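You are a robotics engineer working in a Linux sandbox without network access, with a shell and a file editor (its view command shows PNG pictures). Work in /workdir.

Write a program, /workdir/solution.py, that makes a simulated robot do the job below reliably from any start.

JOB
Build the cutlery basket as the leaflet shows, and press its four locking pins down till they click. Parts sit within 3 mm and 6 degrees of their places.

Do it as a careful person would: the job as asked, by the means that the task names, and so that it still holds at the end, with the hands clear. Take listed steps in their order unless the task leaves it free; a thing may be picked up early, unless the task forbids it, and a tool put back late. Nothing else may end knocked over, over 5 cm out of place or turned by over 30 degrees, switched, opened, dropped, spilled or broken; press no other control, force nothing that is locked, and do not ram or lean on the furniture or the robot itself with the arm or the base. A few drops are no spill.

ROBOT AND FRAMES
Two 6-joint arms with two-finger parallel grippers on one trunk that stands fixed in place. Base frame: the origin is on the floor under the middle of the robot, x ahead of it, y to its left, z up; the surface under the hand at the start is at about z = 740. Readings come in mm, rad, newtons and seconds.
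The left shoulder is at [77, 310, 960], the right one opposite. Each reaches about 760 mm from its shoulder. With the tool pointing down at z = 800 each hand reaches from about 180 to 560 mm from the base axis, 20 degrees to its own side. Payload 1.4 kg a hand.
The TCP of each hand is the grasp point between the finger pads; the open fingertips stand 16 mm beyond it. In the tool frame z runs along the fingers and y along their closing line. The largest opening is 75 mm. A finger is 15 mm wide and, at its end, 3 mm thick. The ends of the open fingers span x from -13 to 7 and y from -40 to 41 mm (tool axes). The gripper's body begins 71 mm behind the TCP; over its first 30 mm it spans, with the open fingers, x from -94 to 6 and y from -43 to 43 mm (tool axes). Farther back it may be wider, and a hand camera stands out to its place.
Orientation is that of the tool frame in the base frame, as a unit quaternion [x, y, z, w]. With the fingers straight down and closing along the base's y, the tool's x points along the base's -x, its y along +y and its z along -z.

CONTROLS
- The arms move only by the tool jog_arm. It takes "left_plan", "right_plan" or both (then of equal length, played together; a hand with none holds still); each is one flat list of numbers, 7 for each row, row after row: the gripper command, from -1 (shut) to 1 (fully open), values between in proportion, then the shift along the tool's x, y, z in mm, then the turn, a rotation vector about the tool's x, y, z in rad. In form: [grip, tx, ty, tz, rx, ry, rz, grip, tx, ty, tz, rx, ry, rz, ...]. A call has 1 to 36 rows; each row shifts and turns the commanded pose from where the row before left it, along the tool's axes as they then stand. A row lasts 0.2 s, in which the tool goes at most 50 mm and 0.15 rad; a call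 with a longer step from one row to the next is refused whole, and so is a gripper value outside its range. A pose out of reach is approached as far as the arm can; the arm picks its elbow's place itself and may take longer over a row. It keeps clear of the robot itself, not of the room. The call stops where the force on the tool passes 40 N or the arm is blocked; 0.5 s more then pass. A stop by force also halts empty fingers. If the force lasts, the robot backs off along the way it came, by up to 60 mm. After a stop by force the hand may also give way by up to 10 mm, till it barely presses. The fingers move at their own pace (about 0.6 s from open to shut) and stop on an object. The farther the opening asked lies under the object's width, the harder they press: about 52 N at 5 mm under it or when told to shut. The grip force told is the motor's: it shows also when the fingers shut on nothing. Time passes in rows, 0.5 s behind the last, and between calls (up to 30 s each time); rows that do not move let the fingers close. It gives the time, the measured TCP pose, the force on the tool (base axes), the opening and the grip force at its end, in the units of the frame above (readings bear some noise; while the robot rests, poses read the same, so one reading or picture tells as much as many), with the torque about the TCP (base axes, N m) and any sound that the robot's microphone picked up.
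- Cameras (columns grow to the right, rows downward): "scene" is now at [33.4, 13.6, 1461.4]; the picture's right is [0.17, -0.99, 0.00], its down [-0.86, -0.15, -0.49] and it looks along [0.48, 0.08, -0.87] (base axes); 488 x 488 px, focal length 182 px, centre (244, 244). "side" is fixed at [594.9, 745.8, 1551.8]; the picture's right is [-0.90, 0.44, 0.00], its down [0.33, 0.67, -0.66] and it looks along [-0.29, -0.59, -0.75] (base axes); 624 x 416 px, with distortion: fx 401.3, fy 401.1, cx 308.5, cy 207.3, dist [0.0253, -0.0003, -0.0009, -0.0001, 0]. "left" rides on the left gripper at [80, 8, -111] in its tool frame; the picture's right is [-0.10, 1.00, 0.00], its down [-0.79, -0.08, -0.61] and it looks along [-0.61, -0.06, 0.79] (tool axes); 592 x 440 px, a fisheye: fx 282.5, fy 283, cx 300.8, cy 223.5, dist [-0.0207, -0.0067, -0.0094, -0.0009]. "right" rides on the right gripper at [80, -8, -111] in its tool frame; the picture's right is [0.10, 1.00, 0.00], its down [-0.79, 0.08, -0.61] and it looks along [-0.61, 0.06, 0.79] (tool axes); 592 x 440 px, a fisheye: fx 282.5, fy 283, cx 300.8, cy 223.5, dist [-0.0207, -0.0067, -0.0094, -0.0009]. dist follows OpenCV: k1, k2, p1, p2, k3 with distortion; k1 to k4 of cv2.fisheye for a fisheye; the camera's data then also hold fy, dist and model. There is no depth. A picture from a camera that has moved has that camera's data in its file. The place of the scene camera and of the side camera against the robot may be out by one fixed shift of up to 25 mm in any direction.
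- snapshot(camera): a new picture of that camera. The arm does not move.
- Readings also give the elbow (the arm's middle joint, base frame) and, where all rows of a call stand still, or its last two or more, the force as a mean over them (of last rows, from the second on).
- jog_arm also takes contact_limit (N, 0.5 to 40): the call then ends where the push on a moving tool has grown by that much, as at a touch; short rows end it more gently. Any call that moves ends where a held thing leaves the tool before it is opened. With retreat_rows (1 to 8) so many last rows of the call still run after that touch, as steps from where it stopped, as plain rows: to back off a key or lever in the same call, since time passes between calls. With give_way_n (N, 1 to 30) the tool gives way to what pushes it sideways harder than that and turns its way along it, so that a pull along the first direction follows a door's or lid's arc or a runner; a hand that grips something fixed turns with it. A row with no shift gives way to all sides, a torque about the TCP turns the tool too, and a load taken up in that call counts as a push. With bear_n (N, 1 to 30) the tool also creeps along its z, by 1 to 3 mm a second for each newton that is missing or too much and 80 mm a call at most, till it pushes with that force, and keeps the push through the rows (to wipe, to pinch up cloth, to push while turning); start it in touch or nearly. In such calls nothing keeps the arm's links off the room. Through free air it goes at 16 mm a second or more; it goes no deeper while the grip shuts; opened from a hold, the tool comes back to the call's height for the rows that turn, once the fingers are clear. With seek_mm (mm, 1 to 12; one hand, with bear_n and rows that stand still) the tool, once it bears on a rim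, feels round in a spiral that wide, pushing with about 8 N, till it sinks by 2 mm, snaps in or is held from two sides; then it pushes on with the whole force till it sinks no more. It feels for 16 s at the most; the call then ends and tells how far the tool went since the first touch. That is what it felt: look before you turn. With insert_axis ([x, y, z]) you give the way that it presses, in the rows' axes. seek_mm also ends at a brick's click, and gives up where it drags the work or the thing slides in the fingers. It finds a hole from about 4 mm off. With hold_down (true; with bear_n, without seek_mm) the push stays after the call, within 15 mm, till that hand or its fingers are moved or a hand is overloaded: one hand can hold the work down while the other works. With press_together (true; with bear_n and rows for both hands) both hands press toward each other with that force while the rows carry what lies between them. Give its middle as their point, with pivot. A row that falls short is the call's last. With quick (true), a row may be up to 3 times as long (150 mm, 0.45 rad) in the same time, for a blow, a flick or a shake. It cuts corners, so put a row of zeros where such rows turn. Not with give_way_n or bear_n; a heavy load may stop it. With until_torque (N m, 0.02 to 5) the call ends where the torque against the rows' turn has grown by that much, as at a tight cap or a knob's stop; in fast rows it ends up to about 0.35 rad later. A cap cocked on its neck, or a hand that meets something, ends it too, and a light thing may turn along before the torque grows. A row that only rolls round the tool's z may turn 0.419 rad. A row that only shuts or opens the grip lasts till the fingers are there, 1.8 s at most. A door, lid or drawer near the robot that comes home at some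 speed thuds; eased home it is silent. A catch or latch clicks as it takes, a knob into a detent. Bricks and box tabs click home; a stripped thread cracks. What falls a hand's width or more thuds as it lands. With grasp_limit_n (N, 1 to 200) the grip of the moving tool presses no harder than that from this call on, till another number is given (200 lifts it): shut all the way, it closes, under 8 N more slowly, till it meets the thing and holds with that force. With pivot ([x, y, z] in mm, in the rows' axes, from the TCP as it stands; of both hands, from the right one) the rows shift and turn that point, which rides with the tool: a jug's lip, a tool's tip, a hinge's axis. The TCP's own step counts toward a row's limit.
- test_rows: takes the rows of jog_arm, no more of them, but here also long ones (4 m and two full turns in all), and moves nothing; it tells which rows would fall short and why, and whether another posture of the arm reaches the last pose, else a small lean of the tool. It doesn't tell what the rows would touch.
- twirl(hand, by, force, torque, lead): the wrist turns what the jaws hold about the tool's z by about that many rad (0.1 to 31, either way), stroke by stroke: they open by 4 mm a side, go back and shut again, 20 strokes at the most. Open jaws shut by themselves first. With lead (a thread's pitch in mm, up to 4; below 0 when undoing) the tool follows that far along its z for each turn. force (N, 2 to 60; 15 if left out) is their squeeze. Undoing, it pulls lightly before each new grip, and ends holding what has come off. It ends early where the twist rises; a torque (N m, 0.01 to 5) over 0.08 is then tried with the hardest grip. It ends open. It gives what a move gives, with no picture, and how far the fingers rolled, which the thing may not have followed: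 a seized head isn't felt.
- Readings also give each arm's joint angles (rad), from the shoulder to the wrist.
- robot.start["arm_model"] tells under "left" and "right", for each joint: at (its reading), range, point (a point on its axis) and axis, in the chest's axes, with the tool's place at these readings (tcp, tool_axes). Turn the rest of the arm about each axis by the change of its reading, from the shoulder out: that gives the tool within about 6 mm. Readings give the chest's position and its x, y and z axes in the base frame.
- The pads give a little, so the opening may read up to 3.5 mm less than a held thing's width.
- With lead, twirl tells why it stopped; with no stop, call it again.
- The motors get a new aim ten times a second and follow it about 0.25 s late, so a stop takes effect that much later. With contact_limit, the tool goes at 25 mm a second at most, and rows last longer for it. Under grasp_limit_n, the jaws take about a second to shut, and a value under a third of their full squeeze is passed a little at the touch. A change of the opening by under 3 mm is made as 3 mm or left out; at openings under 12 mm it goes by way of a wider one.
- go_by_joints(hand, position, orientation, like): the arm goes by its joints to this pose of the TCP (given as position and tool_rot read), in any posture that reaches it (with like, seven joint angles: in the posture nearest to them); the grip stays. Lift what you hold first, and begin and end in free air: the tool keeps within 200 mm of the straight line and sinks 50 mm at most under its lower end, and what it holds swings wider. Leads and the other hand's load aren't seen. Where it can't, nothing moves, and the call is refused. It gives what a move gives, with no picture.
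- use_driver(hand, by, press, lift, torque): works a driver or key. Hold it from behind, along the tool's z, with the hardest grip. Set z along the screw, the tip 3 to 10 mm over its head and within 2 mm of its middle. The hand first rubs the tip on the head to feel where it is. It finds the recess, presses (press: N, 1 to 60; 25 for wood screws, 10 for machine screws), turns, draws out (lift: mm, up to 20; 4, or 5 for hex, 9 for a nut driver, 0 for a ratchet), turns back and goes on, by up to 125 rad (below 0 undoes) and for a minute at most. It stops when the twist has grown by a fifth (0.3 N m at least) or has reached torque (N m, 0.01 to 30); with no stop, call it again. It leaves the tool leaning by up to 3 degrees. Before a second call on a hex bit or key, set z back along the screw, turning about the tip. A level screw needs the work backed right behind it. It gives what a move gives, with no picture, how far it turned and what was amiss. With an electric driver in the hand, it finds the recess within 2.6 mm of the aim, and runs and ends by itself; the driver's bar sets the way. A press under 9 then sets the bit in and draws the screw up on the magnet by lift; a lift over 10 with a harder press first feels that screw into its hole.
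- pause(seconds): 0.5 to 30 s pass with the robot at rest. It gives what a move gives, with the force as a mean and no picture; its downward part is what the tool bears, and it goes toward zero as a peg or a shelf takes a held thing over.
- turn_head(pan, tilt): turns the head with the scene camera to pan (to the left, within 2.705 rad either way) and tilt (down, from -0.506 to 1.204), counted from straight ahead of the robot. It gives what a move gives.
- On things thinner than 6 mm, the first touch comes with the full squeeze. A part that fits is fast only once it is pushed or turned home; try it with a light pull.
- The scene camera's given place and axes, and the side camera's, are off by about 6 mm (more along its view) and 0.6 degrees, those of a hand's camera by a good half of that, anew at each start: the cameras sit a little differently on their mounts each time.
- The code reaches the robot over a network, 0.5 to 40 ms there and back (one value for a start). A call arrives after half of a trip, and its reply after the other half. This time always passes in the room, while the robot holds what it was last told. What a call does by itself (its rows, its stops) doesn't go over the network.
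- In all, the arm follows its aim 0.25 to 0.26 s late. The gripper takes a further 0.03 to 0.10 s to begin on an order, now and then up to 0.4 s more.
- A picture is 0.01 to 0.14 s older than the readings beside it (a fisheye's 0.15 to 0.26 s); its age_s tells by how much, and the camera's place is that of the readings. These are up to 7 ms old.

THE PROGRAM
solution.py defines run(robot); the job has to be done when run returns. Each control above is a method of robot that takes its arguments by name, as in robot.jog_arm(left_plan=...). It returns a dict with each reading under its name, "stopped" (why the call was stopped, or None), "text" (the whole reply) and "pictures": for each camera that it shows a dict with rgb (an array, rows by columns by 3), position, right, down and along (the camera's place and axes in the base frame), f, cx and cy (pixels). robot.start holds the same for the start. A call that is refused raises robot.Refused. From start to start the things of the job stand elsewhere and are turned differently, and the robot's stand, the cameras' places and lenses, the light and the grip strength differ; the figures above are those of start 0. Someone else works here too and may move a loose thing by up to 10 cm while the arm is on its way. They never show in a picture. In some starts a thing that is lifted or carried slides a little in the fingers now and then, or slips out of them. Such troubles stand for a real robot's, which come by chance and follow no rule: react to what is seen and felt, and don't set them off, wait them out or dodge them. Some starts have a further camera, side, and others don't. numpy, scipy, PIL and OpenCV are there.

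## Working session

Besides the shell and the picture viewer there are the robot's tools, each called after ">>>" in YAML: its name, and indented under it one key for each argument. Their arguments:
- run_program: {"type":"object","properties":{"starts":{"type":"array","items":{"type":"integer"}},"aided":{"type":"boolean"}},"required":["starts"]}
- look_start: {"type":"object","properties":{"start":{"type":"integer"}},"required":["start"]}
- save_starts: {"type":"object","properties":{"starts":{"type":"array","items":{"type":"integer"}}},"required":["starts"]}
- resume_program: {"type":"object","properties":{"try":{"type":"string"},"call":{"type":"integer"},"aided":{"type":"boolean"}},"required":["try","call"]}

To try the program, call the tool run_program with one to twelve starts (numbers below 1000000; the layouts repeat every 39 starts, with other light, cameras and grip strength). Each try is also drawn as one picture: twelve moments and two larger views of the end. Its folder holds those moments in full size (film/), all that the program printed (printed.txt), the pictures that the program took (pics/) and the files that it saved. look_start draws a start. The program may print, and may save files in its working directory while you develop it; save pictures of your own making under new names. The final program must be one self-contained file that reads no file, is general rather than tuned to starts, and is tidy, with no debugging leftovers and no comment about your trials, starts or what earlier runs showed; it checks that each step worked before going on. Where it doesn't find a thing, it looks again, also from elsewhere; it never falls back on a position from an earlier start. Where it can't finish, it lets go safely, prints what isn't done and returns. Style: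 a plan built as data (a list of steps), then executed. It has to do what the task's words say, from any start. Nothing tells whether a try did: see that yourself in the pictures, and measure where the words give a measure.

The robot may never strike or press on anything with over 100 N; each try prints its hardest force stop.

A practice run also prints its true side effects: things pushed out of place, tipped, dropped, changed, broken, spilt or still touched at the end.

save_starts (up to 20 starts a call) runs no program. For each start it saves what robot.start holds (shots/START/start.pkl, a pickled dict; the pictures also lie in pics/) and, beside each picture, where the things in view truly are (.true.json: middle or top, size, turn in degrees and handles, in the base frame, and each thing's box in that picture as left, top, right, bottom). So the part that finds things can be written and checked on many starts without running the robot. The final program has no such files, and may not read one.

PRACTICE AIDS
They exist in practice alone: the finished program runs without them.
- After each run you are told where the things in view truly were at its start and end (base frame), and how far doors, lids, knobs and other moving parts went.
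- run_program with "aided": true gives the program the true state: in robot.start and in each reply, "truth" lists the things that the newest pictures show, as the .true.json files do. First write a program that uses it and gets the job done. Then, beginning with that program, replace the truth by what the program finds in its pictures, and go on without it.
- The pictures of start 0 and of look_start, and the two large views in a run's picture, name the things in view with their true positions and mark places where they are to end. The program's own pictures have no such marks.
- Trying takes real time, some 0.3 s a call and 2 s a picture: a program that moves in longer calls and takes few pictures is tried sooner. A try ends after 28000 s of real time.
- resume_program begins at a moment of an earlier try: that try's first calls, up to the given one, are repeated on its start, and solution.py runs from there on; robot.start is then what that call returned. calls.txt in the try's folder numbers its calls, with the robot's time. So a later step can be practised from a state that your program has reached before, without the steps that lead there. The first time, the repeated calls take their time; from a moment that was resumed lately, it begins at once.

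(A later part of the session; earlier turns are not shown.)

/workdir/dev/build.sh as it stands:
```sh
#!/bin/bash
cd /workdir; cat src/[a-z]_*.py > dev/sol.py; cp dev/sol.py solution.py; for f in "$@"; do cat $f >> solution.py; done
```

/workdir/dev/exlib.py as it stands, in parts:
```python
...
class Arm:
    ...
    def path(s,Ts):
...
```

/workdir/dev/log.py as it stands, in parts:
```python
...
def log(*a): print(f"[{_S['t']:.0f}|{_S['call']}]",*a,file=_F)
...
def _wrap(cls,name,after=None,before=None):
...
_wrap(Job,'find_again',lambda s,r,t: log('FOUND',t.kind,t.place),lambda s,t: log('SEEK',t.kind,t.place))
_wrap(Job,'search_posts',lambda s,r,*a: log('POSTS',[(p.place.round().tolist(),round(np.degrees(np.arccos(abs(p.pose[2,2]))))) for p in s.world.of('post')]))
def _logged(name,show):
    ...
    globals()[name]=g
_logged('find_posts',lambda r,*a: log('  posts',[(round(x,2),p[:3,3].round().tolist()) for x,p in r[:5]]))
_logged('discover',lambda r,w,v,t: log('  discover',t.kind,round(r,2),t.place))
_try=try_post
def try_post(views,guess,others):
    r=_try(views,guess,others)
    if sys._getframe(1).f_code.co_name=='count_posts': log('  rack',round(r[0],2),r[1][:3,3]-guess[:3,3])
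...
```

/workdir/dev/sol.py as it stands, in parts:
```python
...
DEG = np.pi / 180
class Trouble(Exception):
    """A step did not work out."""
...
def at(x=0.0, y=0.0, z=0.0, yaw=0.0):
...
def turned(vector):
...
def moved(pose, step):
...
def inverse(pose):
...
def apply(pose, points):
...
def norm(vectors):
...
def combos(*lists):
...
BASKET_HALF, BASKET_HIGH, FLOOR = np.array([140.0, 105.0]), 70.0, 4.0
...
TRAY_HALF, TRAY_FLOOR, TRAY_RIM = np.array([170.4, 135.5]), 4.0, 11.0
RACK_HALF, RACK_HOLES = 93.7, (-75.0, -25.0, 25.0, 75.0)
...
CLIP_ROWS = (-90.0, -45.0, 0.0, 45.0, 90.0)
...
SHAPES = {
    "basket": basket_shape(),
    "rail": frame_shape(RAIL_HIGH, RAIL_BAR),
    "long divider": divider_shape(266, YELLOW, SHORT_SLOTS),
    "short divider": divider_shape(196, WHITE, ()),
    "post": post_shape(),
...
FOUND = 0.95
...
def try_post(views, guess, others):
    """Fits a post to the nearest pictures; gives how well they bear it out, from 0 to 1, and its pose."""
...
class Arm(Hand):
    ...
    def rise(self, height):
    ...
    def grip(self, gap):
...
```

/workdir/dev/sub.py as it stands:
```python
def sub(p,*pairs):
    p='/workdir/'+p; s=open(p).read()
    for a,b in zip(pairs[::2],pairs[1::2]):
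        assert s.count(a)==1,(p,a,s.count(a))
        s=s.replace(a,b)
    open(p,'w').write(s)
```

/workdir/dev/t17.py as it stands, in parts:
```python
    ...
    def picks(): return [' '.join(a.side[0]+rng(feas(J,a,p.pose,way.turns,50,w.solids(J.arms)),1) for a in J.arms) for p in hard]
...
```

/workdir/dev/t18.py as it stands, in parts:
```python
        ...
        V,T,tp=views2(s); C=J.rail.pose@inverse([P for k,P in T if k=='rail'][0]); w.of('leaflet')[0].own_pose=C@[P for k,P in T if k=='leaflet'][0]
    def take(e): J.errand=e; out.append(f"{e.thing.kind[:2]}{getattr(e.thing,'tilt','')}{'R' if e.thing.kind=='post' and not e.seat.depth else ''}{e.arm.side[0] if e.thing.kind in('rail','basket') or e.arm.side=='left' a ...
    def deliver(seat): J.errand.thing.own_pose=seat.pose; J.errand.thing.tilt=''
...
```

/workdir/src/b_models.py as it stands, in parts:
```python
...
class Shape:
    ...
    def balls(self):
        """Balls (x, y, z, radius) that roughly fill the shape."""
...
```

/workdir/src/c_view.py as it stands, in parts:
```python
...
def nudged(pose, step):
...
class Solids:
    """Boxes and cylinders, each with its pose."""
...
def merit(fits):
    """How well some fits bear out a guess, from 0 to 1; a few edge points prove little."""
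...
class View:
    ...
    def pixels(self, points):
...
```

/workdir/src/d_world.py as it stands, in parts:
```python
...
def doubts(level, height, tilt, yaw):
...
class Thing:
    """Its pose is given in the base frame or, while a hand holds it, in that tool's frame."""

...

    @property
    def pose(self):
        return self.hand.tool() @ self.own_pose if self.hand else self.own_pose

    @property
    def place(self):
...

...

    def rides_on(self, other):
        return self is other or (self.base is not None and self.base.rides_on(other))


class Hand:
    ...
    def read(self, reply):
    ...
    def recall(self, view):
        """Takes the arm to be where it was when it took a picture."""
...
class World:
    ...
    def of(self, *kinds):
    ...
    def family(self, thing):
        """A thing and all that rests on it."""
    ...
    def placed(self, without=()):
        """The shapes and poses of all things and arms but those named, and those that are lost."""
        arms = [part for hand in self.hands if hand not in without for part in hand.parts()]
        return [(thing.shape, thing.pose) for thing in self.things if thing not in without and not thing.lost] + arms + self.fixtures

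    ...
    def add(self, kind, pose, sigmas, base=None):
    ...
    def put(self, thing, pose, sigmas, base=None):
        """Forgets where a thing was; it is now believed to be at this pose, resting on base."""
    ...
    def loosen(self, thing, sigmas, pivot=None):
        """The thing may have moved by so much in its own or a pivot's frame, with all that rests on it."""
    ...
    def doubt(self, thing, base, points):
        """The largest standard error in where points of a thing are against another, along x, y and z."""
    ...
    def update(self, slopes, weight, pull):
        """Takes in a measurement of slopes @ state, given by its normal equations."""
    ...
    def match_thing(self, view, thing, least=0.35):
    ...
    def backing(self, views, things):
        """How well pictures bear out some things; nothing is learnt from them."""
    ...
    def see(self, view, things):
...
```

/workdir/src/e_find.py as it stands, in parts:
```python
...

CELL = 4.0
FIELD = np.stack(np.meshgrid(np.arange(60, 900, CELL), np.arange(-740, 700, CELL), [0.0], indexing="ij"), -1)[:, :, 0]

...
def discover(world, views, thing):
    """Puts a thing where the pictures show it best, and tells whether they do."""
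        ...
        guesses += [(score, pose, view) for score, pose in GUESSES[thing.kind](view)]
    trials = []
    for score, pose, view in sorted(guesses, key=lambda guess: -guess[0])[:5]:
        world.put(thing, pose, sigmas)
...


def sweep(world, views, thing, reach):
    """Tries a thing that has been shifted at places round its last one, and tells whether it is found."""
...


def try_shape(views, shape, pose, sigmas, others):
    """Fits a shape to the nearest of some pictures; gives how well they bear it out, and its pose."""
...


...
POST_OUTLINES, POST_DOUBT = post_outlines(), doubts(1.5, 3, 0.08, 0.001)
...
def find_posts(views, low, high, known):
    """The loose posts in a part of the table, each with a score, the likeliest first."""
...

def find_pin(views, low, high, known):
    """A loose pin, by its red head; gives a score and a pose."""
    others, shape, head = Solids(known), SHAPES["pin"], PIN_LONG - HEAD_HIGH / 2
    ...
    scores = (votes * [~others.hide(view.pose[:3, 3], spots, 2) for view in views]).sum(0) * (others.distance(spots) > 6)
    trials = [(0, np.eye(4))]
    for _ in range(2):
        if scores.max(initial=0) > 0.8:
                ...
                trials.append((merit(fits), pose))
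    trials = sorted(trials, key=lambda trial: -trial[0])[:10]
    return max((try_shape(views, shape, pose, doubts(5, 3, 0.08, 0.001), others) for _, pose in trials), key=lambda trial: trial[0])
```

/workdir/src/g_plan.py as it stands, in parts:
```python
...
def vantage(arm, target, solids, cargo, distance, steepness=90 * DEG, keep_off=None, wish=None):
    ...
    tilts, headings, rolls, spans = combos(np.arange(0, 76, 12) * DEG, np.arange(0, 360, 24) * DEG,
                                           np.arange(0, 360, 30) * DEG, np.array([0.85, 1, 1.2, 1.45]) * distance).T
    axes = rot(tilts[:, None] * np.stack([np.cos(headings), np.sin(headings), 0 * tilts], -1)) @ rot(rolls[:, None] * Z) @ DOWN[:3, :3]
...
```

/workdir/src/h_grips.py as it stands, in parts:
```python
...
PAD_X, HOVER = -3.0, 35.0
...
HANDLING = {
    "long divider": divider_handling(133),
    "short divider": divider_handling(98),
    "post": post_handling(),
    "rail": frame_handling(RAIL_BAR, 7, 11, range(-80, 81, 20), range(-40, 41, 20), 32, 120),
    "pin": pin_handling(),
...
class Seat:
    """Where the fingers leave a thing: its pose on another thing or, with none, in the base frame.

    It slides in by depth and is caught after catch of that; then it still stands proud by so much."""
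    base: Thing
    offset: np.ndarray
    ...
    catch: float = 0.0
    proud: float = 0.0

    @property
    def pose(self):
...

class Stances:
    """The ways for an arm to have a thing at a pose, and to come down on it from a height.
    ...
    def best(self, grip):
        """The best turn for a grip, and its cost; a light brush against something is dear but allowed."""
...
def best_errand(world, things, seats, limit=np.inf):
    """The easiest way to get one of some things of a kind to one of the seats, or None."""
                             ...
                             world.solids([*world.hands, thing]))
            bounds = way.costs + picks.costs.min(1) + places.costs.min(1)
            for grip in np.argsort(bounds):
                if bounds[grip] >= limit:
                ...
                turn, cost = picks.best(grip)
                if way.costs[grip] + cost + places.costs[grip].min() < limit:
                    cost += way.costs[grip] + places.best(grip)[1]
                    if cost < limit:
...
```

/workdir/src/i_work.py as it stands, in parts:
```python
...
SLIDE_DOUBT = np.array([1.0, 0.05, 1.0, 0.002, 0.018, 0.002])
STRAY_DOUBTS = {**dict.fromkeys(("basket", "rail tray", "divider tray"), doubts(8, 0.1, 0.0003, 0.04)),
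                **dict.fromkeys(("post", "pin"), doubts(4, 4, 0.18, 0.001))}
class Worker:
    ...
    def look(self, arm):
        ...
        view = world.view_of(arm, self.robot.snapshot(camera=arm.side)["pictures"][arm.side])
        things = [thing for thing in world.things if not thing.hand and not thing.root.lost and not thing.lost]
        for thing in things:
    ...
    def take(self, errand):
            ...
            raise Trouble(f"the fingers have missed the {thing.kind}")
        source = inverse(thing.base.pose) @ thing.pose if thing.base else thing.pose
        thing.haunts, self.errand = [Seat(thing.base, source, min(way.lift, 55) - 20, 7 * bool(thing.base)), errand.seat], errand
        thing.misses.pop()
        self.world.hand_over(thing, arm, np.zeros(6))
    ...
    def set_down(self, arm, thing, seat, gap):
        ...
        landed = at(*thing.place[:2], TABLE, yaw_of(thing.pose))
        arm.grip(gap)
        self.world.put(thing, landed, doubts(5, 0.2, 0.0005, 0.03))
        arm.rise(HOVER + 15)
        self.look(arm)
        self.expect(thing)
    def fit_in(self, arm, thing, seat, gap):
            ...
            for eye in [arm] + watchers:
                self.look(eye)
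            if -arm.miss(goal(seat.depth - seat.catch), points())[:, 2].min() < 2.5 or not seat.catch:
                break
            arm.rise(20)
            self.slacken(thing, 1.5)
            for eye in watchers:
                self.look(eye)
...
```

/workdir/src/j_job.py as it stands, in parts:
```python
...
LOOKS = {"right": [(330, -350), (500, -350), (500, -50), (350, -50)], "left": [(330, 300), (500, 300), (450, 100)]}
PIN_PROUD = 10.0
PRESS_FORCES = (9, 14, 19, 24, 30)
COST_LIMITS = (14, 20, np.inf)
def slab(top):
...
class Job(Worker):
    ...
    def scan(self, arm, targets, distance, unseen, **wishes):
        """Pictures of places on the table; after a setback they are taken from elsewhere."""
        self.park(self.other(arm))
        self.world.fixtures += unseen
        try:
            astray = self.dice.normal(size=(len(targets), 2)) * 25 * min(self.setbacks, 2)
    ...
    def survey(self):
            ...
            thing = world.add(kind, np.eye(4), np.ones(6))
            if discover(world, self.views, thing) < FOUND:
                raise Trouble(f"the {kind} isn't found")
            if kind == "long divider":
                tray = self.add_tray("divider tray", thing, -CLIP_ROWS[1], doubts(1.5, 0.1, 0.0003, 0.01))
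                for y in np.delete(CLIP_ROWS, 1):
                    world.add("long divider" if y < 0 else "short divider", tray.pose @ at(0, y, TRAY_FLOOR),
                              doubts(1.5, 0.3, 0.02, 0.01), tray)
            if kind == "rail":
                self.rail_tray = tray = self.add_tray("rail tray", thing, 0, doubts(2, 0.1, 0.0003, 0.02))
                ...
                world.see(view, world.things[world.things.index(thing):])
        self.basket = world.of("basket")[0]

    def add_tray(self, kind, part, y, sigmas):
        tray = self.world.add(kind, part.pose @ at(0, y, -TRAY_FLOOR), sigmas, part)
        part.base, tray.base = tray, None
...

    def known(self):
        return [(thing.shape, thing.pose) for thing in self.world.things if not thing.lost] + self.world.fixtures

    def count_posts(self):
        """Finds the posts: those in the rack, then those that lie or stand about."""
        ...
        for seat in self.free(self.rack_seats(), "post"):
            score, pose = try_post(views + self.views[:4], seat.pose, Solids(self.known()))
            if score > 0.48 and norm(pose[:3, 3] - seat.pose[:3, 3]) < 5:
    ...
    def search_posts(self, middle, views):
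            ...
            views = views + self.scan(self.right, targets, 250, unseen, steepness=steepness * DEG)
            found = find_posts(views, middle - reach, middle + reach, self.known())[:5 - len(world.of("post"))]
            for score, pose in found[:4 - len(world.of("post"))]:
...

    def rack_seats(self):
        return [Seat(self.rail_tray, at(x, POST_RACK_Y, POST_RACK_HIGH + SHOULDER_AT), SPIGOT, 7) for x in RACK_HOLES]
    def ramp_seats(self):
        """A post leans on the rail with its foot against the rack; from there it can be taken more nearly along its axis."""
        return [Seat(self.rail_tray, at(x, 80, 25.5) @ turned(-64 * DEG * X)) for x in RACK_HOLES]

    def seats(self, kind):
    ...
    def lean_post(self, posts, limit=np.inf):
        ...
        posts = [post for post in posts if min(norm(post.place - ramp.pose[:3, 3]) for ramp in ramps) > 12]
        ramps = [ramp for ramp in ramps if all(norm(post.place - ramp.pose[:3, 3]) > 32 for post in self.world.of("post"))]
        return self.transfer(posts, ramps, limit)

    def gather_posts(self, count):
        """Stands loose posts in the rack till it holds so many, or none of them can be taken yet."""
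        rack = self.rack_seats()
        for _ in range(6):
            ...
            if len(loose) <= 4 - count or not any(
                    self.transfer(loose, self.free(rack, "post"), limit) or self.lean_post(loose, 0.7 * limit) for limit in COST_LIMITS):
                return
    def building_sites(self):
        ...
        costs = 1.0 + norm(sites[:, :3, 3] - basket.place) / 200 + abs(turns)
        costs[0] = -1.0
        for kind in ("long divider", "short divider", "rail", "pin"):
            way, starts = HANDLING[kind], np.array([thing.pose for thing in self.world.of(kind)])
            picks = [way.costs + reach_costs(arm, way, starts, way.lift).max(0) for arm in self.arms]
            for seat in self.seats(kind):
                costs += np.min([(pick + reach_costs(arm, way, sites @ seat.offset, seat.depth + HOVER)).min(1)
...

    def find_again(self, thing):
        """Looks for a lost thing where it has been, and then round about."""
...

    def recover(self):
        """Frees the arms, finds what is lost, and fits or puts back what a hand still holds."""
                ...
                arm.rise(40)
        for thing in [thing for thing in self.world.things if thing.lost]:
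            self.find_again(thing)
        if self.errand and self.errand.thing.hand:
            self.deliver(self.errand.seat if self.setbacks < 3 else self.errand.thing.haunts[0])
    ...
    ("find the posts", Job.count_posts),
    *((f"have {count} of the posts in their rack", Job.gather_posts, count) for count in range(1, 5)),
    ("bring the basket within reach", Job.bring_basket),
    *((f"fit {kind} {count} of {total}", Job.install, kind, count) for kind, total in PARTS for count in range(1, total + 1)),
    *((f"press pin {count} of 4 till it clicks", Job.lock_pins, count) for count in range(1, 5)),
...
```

```bash
cd /workdir; cat > /tmp/e.py <<'EOF'
import sys; sys.path.insert(0,'dev')
from sub import sub
s=open('src/e_find.py').read()
a=s.index('def sweep('); b=s.index('def try_shape(')
s=s[:a]+'''def sweep(world, views, thing, seat, reach):
    """Tries a thing at a seat and at places round it, and tells whether it is found."""
    last, base, trials = thing.pose, thing.base, []
    sigmas = doubts(12, 0.2, 0.0005, 0.06) if thing.kind in CARRIERS else doubts(4 + reach / 12, 3, 0.05, 0.04)
    for shift in combos(*[np.arange(-reach, reach + 1, 26)] * 2, [0]):
        if norm(shift) < reach + 15:
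            world.put(thing, moved(seat.pose, shift), sigmas)
            for view in sorted(views, key=lambda view: norm(view.pixels(thing.place) - view.centre))[:1 if reach else 3]:
                view.hand.recall(view)
                fit = world.match_thing(view, thing, least=1)
                trials.append((merit([fit]), nudged(thing.pose, fit.step)))
    scores = []
    for _, pose in sorted(trials, key=lambda trial: -trial[0])[:4]:
        world.put(thing, pose, sigmas / 3)
        scores.append((world.backing(views, world.family(thing)), pose))
    score, pose = max(scores, key=lambda trial: trial[0])
    if score > 0.5:
        last, base = pose, seat.base if norm(pose[:3, 3] - seat.pose[:3, 3]) < 12 else None
    world.put(thing, last, sigmas / 3, base)
    return score > 0.5


'''+s[b:]
s=s.replace('''CELL = 4.0
''','''CARRIERS = ("basket", "rail tray", "divider tray")
CELL = 4.0
''')
open('src/e_find.py','w').write(s)
sub('src/i_work.py','''dict.fromkeys(("basket", "rail tray", "divider tray"), doubts''','''dict.fromkeys(CARRIERS, doubts''',
'''        self.world.put(thing, landed, doubts(5, 0.2, 0.0005, 0.03))
''','''        self.world.put(thing, landed, doubts(5, 0.2, 0.0005, 0.03))
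        thing.haunts = []
''',
'''        arm.grip(gap)
        arm.rise(HOVER)

    def look_across''','''        thing.haunts = []
        arm.grip(gap)
        arm.rise(HOVER)

    def look_across''',
'''            self.look(eye)
        self.expect(thing)

    def let_go''','''            self.look(eye)
        self.expect(thing)
        if not seat.catch:
            self.look_across(arm, thing)

    def let_go''',
'''        source = inverse(thing.base.pose) @ thing.pose if thing.base else thing.pose
        thing.haunts, self.errand = [Seat(thing.base, source, min(way.lift, 55) - 20, 7 * bool(thing.base)), errand.seat], errand
''','''        thing.haunts, self.errand = [seat_of(thing), errand.seat], errand
''')
sub('src/h_grips.py','''class Stances:''','''def seat_of(thing):
    """The place where a thing now rests, as a seat to put it back in."""
    if thing.base is None:
        return Seat(None, thing.pose)
    return Seat(thing.base, inverse(thing.base.pose) @ thing.pose, min(HANDLING[thing.kind].lift, 55) - 20, 7)


class Stances:''')
sub('src/g_plan.py','np.array([0.85, 1, 1.2, 1.45])','np.array([0.85, 1, 1.2, 1.5, 1.9])')
sub('src/d_world.py','''for thing in self.things if thing not in without and not thing.lost] + arms''','''for thing in self.things if thing not in without and not thing.missing] + arms''',
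'''    def rides_on(self, other):''','''    @property
    def missing(self):
        return self.lost or self.root.lost

    def rides_on(self, other):''')
sub('src/i_work.py','if not thing.hand and not thing.root.lost and not thing.lost]','if not thing.hand and not thing.missing]')

sub('src/j_job.py','''            if discover(world, self.views, thing) < FOUND:
                raise Trouble(f"the {kind} isn't found")
            if kind == "long divider":
                tray = self.add_tray("divider tray", thing, -CLIP_ROWS[1], doubts(1.5, 0.1, 0.0003, 0.01))
                for y in np.delete(CLIP_ROWS, 1):
                    world.add("long divider" if y < 0 else "short divider", tray.pose @ at(0, y, TRAY_FLOOR),
                              doubts(1.5, 0.3, 0.02, 0.01), tray)
''','''            if not discover(world, self.views, thing):
                raise Trouble(f"the {kind} isn't found")
            if kind == "long divider":
                tray = self.add_tray("divider tray", thing, -CLIP_ROWS[1], doubts(1.5, 0.1, 0.0003, 0.01))
                for y in np.delete(CLIP_ROWS, 1):
                    world.add("long divider" if y < 0 else "short divider", tray.pose @ at(0, y, TRAY_FLOOR),
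                              doubts(1.5, 0.3, 0.02, 0.01), tray)
                self.settle_rows(tray)
''','''    def known(self):
        return [(thing.shape, thing.pose) for thing in self.world.things if not thing.lost] + self.world.fixtures
''','''    def settle_rows(self, tray):
        """The divider that was found may be either of the two yellow ones."""
        options, scores = [tray.pose @ at(0, y) for y in CLIP_ROWS[1:4]], []
        for pose in options:
            self.world.put(tray, pose, doubts(3, 0.1, 0.0003, 0.015))
            scores.append(self.world.backing(self.views, self.world.family(tray)))
        self.world.put(tray, options[np.argmax(scores)], doubts(4, 0.1, 0.0003, 0.02))
        for divider in self.world.family(tray):
            self.world.loosen(divider, doubts(1.2, 0, 0.015, 0.008))

    def known(self):
        return self.world.placed(self.arms)
''','''try_post(views + self.views[:4], seat.pose, Solids(self.known()))''','''try_shape(views + self.views[:4], SHAPES["post"], seat.pose, POST_DOUBT, Solids(self.known()))''',
'''            found = find_posts(views, middle - reach, middle + reach, self.known())''','''            found = find_posts(views, np.maximum(middle - reach, NEAR_EDGE), middle + reach, self.known())''',
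'''PIN_PROUD = 10.0
''','''NEAR_EDGE = (200, -900)
PIN_PROUD = 10.0
''','''        """A post leans on the rail with its foot against the rack; from there it can be taken more nearly along its axis."""
        return [Seat(self.rail_tray, at(x, 80, 25.5) @ turned(-64 * DEG * X)) for x in RACK_HOLES]
''','''        """A post leans on the rail with its foot inside; from there it can be taken more nearly along its axis."""
        poses = [at(x, 80, 25.5) @ turned(-64 * DEG * X) for x in RACK_HOLES]
        poses += [at(-112, y, 25.5) @ turned(-64 * DEG * Y) for y in (-62, 62)]
        return [Seat(self.rail_tray, pose) for pose in poses]
''','''    def gather_posts(self, count):
        """Stands loose posts in the rack till it holds so many, or none of them can be taken yet."""''','''    def gather_posts(self, count, limits):
        """Stands loose posts in the rack till it holds so many, or none of them can be taken at these costs."""''',
'''for limit in COST_LIMITS):''','''for limit in limits):''',
'''        costs[0] = -1.0
''','''        costs[0] = -1.0
        for post in self.spare(self.rack_seats(), "post"):
            gaps = norm(np.maximum(abs(apply(inverse(sites), [post.place])[:, 0, :2]) - BASKET_HALF, 0))
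            costs += np.maximum(110 - gaps, 0) / 12
''',
'''    *((f"have {count} of the posts in their rack", Job.gather_posts, count) for count in range(1, 5)),
    ("bring the basket within reach", Job.bring_basket),
''','''    *((f"rack post {count} if it is easy to take", Job.gather_posts, count, COST_LIMITS[:2]) for count in range(1, 5)),
    ("bring the basket within reach", Job.bring_basket),
    *((f"rack post {count}", Job.gather_posts, count, COST_LIMITS) for count in range(1, 5)),
''')
s=open('src/j_job.py').read()
a=s.index('    def find_again('); b=s.index('    def recover(')
s=s[:a]+'''    def look_round(self, thing, haunts):
        """Pictures from above and aslant of the places where a lost thing has been."""
        places = [thing.place[:2]]
        for seat in haunts:
            if min(norm(seat.pose[:2, 3] - place) for place in places) > 80:
                places.append(seat.pose[:2, 3])
        top = max(apply(rider.pose, rider.shape.balls()[:, :3])[:, 2].max() for rider in self.world.family(thing.root))
        unseen, views = [slab(822 if thing.haunts else max(822, top + 15))], []
        for arm in sorted(self.arms, key=lambda arm: 300 * len(self.held(arm)) - arm.outward * thing.place[1]):
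            for steepness in (90, 55) if len(views) < 2 else ():
                views += self.scan(arm, np.array(places), 300 if thing.root.kind in CARRIERS else 250, unseen, steepness=steepness * DEG)
        if not views:
            raise Trouble(f"no camera can look for the {thing.kind}")
        return views

    def find_again(self, thing):
        """Looks for a lost thing where it has been, and then round about."""
        world, root, haunts = self.world, thing.root, thing.haunts or [seat_of(thing)]
        views = self.look_round(thing, haunts)
        if root is not thing and world.backing(views, [root]) < 0.45:
            sweep(world, views, root, seat_of(root), SHIFT_REACH)
        thing.lost = False
        if not (any(sweep(world, views, thing, seat, 0) for seat in haunts) or self.search(thing, views, haunts)):
            thing.lost = True
            raise Trouble(f"the {thing.kind} is lost")
        thing.haunts = []
        for view in views:
            world.see(view, world.family(thing.root))

    def search(self, thing, views, haunts):
        """Looks for a thing that has left its place; tells whether it is found."""
        world, places = self.world, np.array([thing.place[:2]] + [seat.pose[:2, 3] for seat in haunts])
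        if thing.kind not in ("post", "pin"):
            return (any(sweep(world, views, thing, seat, SHIFT_REACH) for seat in haunts)
                    or thing.kind == "basket" and len(world.family(thing)) == 1 and discover(world, views, thing))
        reach = SHIFT_REACH + 60 * self.setbacks
        low, high = np.maximum(places.min(0) - reach, NEAR_EDGE), places.max(0) + reach
        known = world.placed([*self.arms, thing])
        for closer in (False, True):
            score, pose = (find_pin if thing.kind == "pin" else find_post)(views, low, high, known)
            if closer or score > 0.2:
                break
            targets = low + (high - low) * combos((0.25, 0.75), (0.25, 0.75))
            views += self.scan(self.left if places[0, 1] > 60 else self.right, targets, 280, [slab(822)])
        for steepness in (90, 55) if score > 0.2 else ():
            views += self.scan(self.left if pose[1, 3] > 60 else self.right, pose[None, :2, 3], 220, [slab(822)], steepness=steepness * DEG)
        score, pose = (find_pin if thing.kind == "pin" else find_post)(views, pose[:2, 3] - 110, pose[:2, 3] + 110, known)
        if score > 0.42:
            world.put(thing, pose, doubts(2, 2.5, 0.05, 0.001))
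        return score > 0.42

'''+s[b:]
s=s.replace('''NEAR_EDGE = (200, -900)
''','''NEAR_EDGE, SHIFT_REACH = (200, -900), 104
''')
open('src/j_job.py','w').write(s)
EOF
python3 /tmp/e.py; grep -n "def sub" -A6 dev/sub.py
```

```text
1:def sub(p,*pairs):
2-    p='/workdir/'+p; s=open(p).read()
3-    for a,b in zip(pairs[::2],pairs[1::2]):
4-        assert s.count(a)==1,(p,a,s.count(a))
5-        s=s.replace(a,b)
6-    open(p,'w').write(s)
```

```bash
cd /workdir; cat > /tmp/e.py <<'EOF'
import sys; sys.path.insert(0,'dev')
from sub import sub
s=open('src/j_job.py').read()
a=s.index('    def search(self'); b=s.index('    def recover(')
s=s[:a]+s[b:]
a=s.index('    def count_posts(self'); b=s.index('    def rack_seats(')
s=s[:a]+'''    def lost(self, kind):
        return [thing for thing in self.world.of(kind) if thing.lost]

    def count_posts(self):
        """Finds the posts: those in the rack, then those that lie or stand about."""
        world, tray = self.world, self.rail_tray
        views = self.scan(self.right, apply(tray.pose, [(-50, 60, 0), (70, 60, 0)])[:, :2], 250, [slab(822)])
        for seat in self.free(self.rack_seats(), "post"):
            score, pose = try_shape(views + self.views[:4], SHAPES["post"], seat.pose, POST_DOUBT, Solids(self.known()))
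            for post in self.lost("post")[:int(score > 0.48 and norm(pose[:3, 3] - seat.pose[:3, 3]) < 5)]:
                world.put(post, seat.pose, doubts(0.7, 0.3, 0.01, 0.001), tray)
                post.lost = False
        for view in views:
            world.see(view, [post for post in world.of("post") if not post.lost])
        self.search("post", tray.place[:2] + (25, 50), (215, 170), views)

    def search(self, kind, middle, reach, views):
        """Looks for the lost posts or pins round a place, and looks again where it is in doubt."""
        reach = np.add(reach, 50 * min(self.setbacks, 3))
        low, high = np.maximum(middle - reach, NEAR_EDGE), np.minimum(middle + reach, FAR_EDGE)
        targets = low + (high - low) * [(0.15, 0.28), (0.15, 0.8), (0.5, 0.8), (0.82, 0.8), (0.82, 0.28)]
        for bar, steepness in ((0.75, 90), (0.68, 65), (0.55, 90)):
            lost = self.lost(kind)
            if not lost:
                return
            for arm, own in ((self.right, targets[:, 1] < 150), (self.left, targets[:, 1] >= 150)):
                views = views + self.scan(arm, targets[own], 250, [slab(822)], steepness=steepness * DEG)
            found = FINDERS[kind](views, low, high, self.known())[:len(lost) + 1]
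            for thing, (score, pose) in zip(lost, found):
                if score > bar:
                    self.world.put(thing, pose, doubts(2, 2.5, 0.05, 0.001))
                    thing.lost, thing.haunts, thing.misses = False, [], []
            targets = np.array([pose[:2, 3] for score, pose in found if score <= bar] or [middle])
        if self.lost(kind):
            raise Trouble(f"a {kind} isn't found")

'''+s[b:]
a=s.index('    def find_again(self'); b=s.index('    def recover(')
s=s[:a]+'''    def find_again(self, thing):
        """Looks for a lost thing where it has been, and then round about."""
        world, root, haunts = self.world, thing.root, thing.haunts or [seat_of(thing)]
        views = self.look_round(thing, haunts)
        if root is not thing and world.backing(views, [root]) < 0.45:
            sweep(world, views, root, seat_of(root), SHIFT_REACH)
        reaches = (0,) if thing.kind in FINDERS else (0, SHIFT_REACH)
        if any(sweep(world, views, thing, seat, reach) for reach in reaches for seat in haunts):
            thing.lost, thing.haunts = False, []
        elif thing.kind in FINDERS:
            places = np.array([thing.place[:2]] + [seat.pose[:2, 3] for seat in haunts])
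            self.search(thing.kind, places.mean(0), np.ptp(places, axis=0) / 2 + SHIFT_REACH + 20, views)
        else:
            raise Trouble(f"the {thing.kind} is lost")
        for view in views:
            world.see(view, world.family(thing.root))

'''+s[b:]
s=s.replace('NEAR_EDGE, SHIFT_REACH = (200, -900), 104','NEAR_EDGE, FAR_EDGE, SHIFT_REACH = (200, -650), (800, 600), 104')
open('src/j_job.py','w').write(s)
sub('src/j_job.py','''        self.basket = world.of("basket")[0]
''','''        self.basket = world.of("basket")[0]
        for _ in range(4):
            world.add("post", self.rail_tray.pose @ at(25, 50), np.ones(6)).lost = True
''','''        for thing in [thing for thing in self.world.things if thing.lost]:
            self.find_again(thing)
''','''        for thing in self.world.things:
            if thing.lost:
                self.find_again(thing)
''','''        self.park(self.other(arm))
        self.world.fixtures += unseen
''','''        if len(targets):
            self.park(self.other(arm))
        self.world.fixtures += unseen
''')
sub('src/e_find.py','''def find_pin(views, low, high, known):
    """A loose pin, by its red head; gives a score and a pose."""''','''def find_pins(views, low, high, known):
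    """The likeliest loose pin, found by its red head, with a score."""''',
'''    trials = [(0, np.eye(4))]
    for _ in range(2):''','''    trials = []
    for _ in range(2):''',
'''    trials = sorted(trials, key=lambda trial: -trial[0])[:10]
    return max((try_shape(views, shape, pose, doubts(5, 3, 0.08, 0.001), others) for _, pose in trials), key=lambda trial: trial[0])
''','''    trials = [try_shape(views, shape, pose, doubts(5, 3, 0.08, 0.001), others) for _, pose in sorted(trials, key=lambda trial: -trial[0])[:10]]
    return [(0.25 + score, pose) for score, pose in sorted(trials, key=lambda trial: -trial[0])[:1]]


FINDERS = {"post": find_posts, "pin": find_pins}
''',
'''        scores.append((world.backing(views, world.family(thing)), pose))''','''        scores.append((world.backing(views, [rider for rider in world.family(thing) if rider is thing or not rider.lost]), pose))''')
sub('dev/log.py',"_wrap(Job,'search_posts',lambda s,r,*a: log('POSTS',[(p.place.round().tolist(),round(np.degrees(np.arccos(abs(p.pose[2,2]))))) for p in s.world.of('post')]))",
"_wrap(Job,'search',lambda s,r,k,*a: log('POSTS',[(p.place.round().tolist(),round(np.degrees(np.arccos(abs(p.pose[2,2]))))) for p in s.world.of(k)]))",
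"""_logged('find_posts',lambda r,*a: log('  posts',[(round(x,2),p[:3,3].round().tolist()) for x,p in r[:5]]))
""","""for _k,_n in (('post','find_posts'),('pin','find_pins')):
    _logged(_n,lambda r,*a: log('  loose',[(round(float(x),2),p[:3,3].round().tolist()) for x,p in r[:5]])); FINDERS[_k]=globals()[_n]
_logged('sweep',lambda r,w,v,t,seat,reach: log('  sweep',t.kind,reach,r,t.place,round(w.backing(v,[t]),2)))
_wrap(World,'reconsider',lambda w,r,v,t,*a: log('  RECON',t.kind,t.place-_S['was']) if norm(t.place-_S['was'])>2 else 0,lambda w,v,t,*a: _S.update(was=t.place.copy()))
""","round(r,2),t.place))","r,t.place))","""_try=try_post
def try_post(views,guess,others):
    r=_try(views,guess,others)""","""_try=try_shape
def try_shape(views,shape,guess,sig,others):
    r=_try(views,shape,guess,sig,others)""")
sub('dev/t18.py',"    try:\n","    J.look_across=lambda *a:0\n    try:\n")
EOF
python3 /tmp/e.py; dev/build.sh dev/log.py; cd dev; export OPENBLAS_NUM_THREADS=1; (python3 t18.py 4 5 9 12 22 > /tmp/o1 2>&1 &  python3 t18.py 14 20 34 37 26 > /tmp/o2 2>&1; wait); cat /tmp/o1 /tmp/o2
```

```text
4 po90R:10 po:6 bal:2 po90l:19 po90R:9 po:12 lo:2 lo:2 sh:2 sh:2 sh:2 po0:3 po:4 po:2 po:3 rar:3 pi:2 pil:4 pi:2 pi:2 61s
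5 po0:2 po114:6 po90R:19 po:9 lo:2 lo:2 sh:3 sh:2 sh:2 po:3 po0l:3 po:2 po:2 rar:3 pi:2 pil:4 pi:2 pi:3 34s
9 po121:3 po90:8 po116:7 bar:2 po52R:26 po:7 lo:3 lo:2 sh:4 sh:2 sh:2 po:3 po:4 po:3 po:3 rar:3 pi:2 pi:4 pi:2 pi:2 20s
12 po90:17 po59R:12 lo:2 lo:2 sh:2 sh:2 sh:2 po:3 po0l:3 po0:2 pol:28 rar:3 pi:2 pil:3 pi:2 pi:3 30s
22 po90:10 po90R:10 po:7 bar:2 lo:2 lo:2 sh:2 sh:2 sh:2 po:3 po0:4 po:2 po0:2 rar:3 pi:2 pi:3 pi:2 pi:2 22s
14 po60R:14 bar:2 po90:13 lo:2 lo:2 sh:2 sh:2 sh:2 po0:3 po0:3 po:2 FAIL no hand can take a post to its seat 37s
20 po0:2 bar:2 po90R:15 lo:2 lo:2 sh:4 sh:2 sh:2 po:2 po0:4 po0:3 po:25 rar:3 pi:2 pi:3 pi:2 pi:2 23s
34 po67R:9 po:7 bar:2 po90R:27 po:6 lo:2 lo:2 sh:3 sh:2 sh:2 po0:3 po:4 po0:3 po:3 rar:3 pi:2 pi:3 pi:2 pi:2 29s
37 po0:4 po101:9 bar:2 po90:25 lo:2 lo:2 sh:3 sh:2 sh:2 po0:3 po:4 po:3 po:3 rar:3 pi:2 pi:3 pi:2 pi:2 22s
26 po0:3 po48R:9 po:10 bal:2 lo:3 lo:2 sh:3 sh:2 sh:2 po0:3 po:5 po0:3 po:3 rar:4 pi:2 pi:5 pi:2 pi:3 13s
```

```bash
cd /workdir; cat > /tmp/e.py <<'EOF'
import sys; sys.path.insert(0,'dev')
from sub import sub
sub('src/h_grips.py','''    It slides in by depth and is caught after catch of that; then it still stands proud by so much."""''',
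'''    It slides in by depth and is caught after catch of that; then it still stands proud by so much.
    The toll is what it costs to take the thing on from there."""''','''    proud: float = 0.0
''','''    proud: float = 0.0
    toll: float = 0.0
''','''            bounds = way.costs + picks.costs.min(1) + places.costs.min(1)
''','''            costs = way.costs + seat.toll
            bounds = costs + picks.costs.min(1) + places.costs.min(1)
''','''                if way.costs[grip] + cost + places.costs[grip].min() < limit:
                    cost += way.costs[grip] + places.best(grip)[1]''','''                if costs[grip] + cost + places.costs[grip].min() < limit:
                    cost += costs[grip] + places.best(grip)[1]''')
sub('src/j_job.py','''        ramps = [ramp for ramp in ramps if all(norm(post.place - ramp.pose[:3, 3]) > 32 for post in self.world.of("post"))]
        return self.transfer(posts, ramps, limit)
''','''        ramps = [ramp for ramp in ramps if all(norm(post.place - ramp.pose[:3, 3]) > 32 for post in self.world.of("post"))]
        for ramp in ramps:
            onward = best_errand(self.world, [Thing("post", ramp.pose, None, None)], self.free(self.rack_seats(), "post")[:2], 22)
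            ramp.toll = onward.cost / 2 if onward else np.inf
        return self.transfer(posts, ramps, limit)
''','self.lean_post(loose, 0.7 * limit)','self.lean_post(loose, 0.9 * limit)')
sub('dev/t18.py',"""'R' if e.thing.kind=='post' and not e.seat.depth else ''""","""'R'+str(e.seat.offset[:2,3].round()) if e.thing.kind=='post' and not e.seat.depth else ''""")
EOF
python3 /tmp/e.py; dev/build.sh dev/log.py; cd dev; export OPENBLAS_NUM_THREADS=1; (python3 t18.py 4 5 9 12 22 > /tmp/o1 2>&1 &  python3 t18.py 14 20 34 37 26 > /tmp/o2 2>&1; wait); cat /tmp/o1 /tmp/o2 | sed 's/lo:.*sh:[0-9]*//'
```

```text
4 po90R[25. 80.]:13 po:6 bal:2 po90l:19 po90R[-75.  80.]:15 po:11  po0:3 po:4 po:2 po:3 rar:3 pi:2 pil:4 pi:2 pi:2 116s
5 po0:2 po114:6 po90R[75. 80.]:23 po:9  po:3 po0l:3 po:2 po:2 rar:3 pi:2 pil:4 pi:2 pi:3 64s
9 po121:3 po90:8 po116:7 bar:2 po52R[-112.   62.]:30 po:7  po:3 po:4 po:3 po:3 rar:3 pi:2 pi:4 pi:2 pi:2 42s
12 po90:17 po59R[-75.  80.]:18 po:10  po0:3 po0l:3 po:2 po:3 rar:3 pi:2 pil:3 pi:2 pi:3 44s
22 po90:10 po90R[75. 80.]:13 po:6 bar:2  po:3 po0:4 po:2 po0:2 rar:3 pi:2 pi:3 pi:2 pi:2 34s
14 po60R[-75.  80.]:17 po:6 bar:2 po90:14  po:3 po0:3 po0:2 po:2 rar:3 pi:2 pi:3 pi:2 pi:2 53s
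20 po0:2 bar:2 po90R[75. 80.]:31 po:6  po:2 po:4 po0:3 po0:2 rar:3 pi:2 pi:3 pi:2 pi:2 52s
34 po67R[-75.  80.]:12 po:7 bar:2 po90R[-112.   62.]:30 po:6  po0:3 po:4 po0:3 po:3 rar:3 pi:2 pi:3 pi:2 pi:2 58s
37 po0:4 po101:9 bar:2 po90:25  po0:3 po:4 po:3 po:3 rar:3 pi:2 pi:3 pi:2 pi:2 40s
26 po0:3 po48R[-75.  80.]:14 po:9 bal:2  po0:3 po:5 po0:3 po:3 rar:4 pi:2 pi:5 pi:2 pi:3 26s
```

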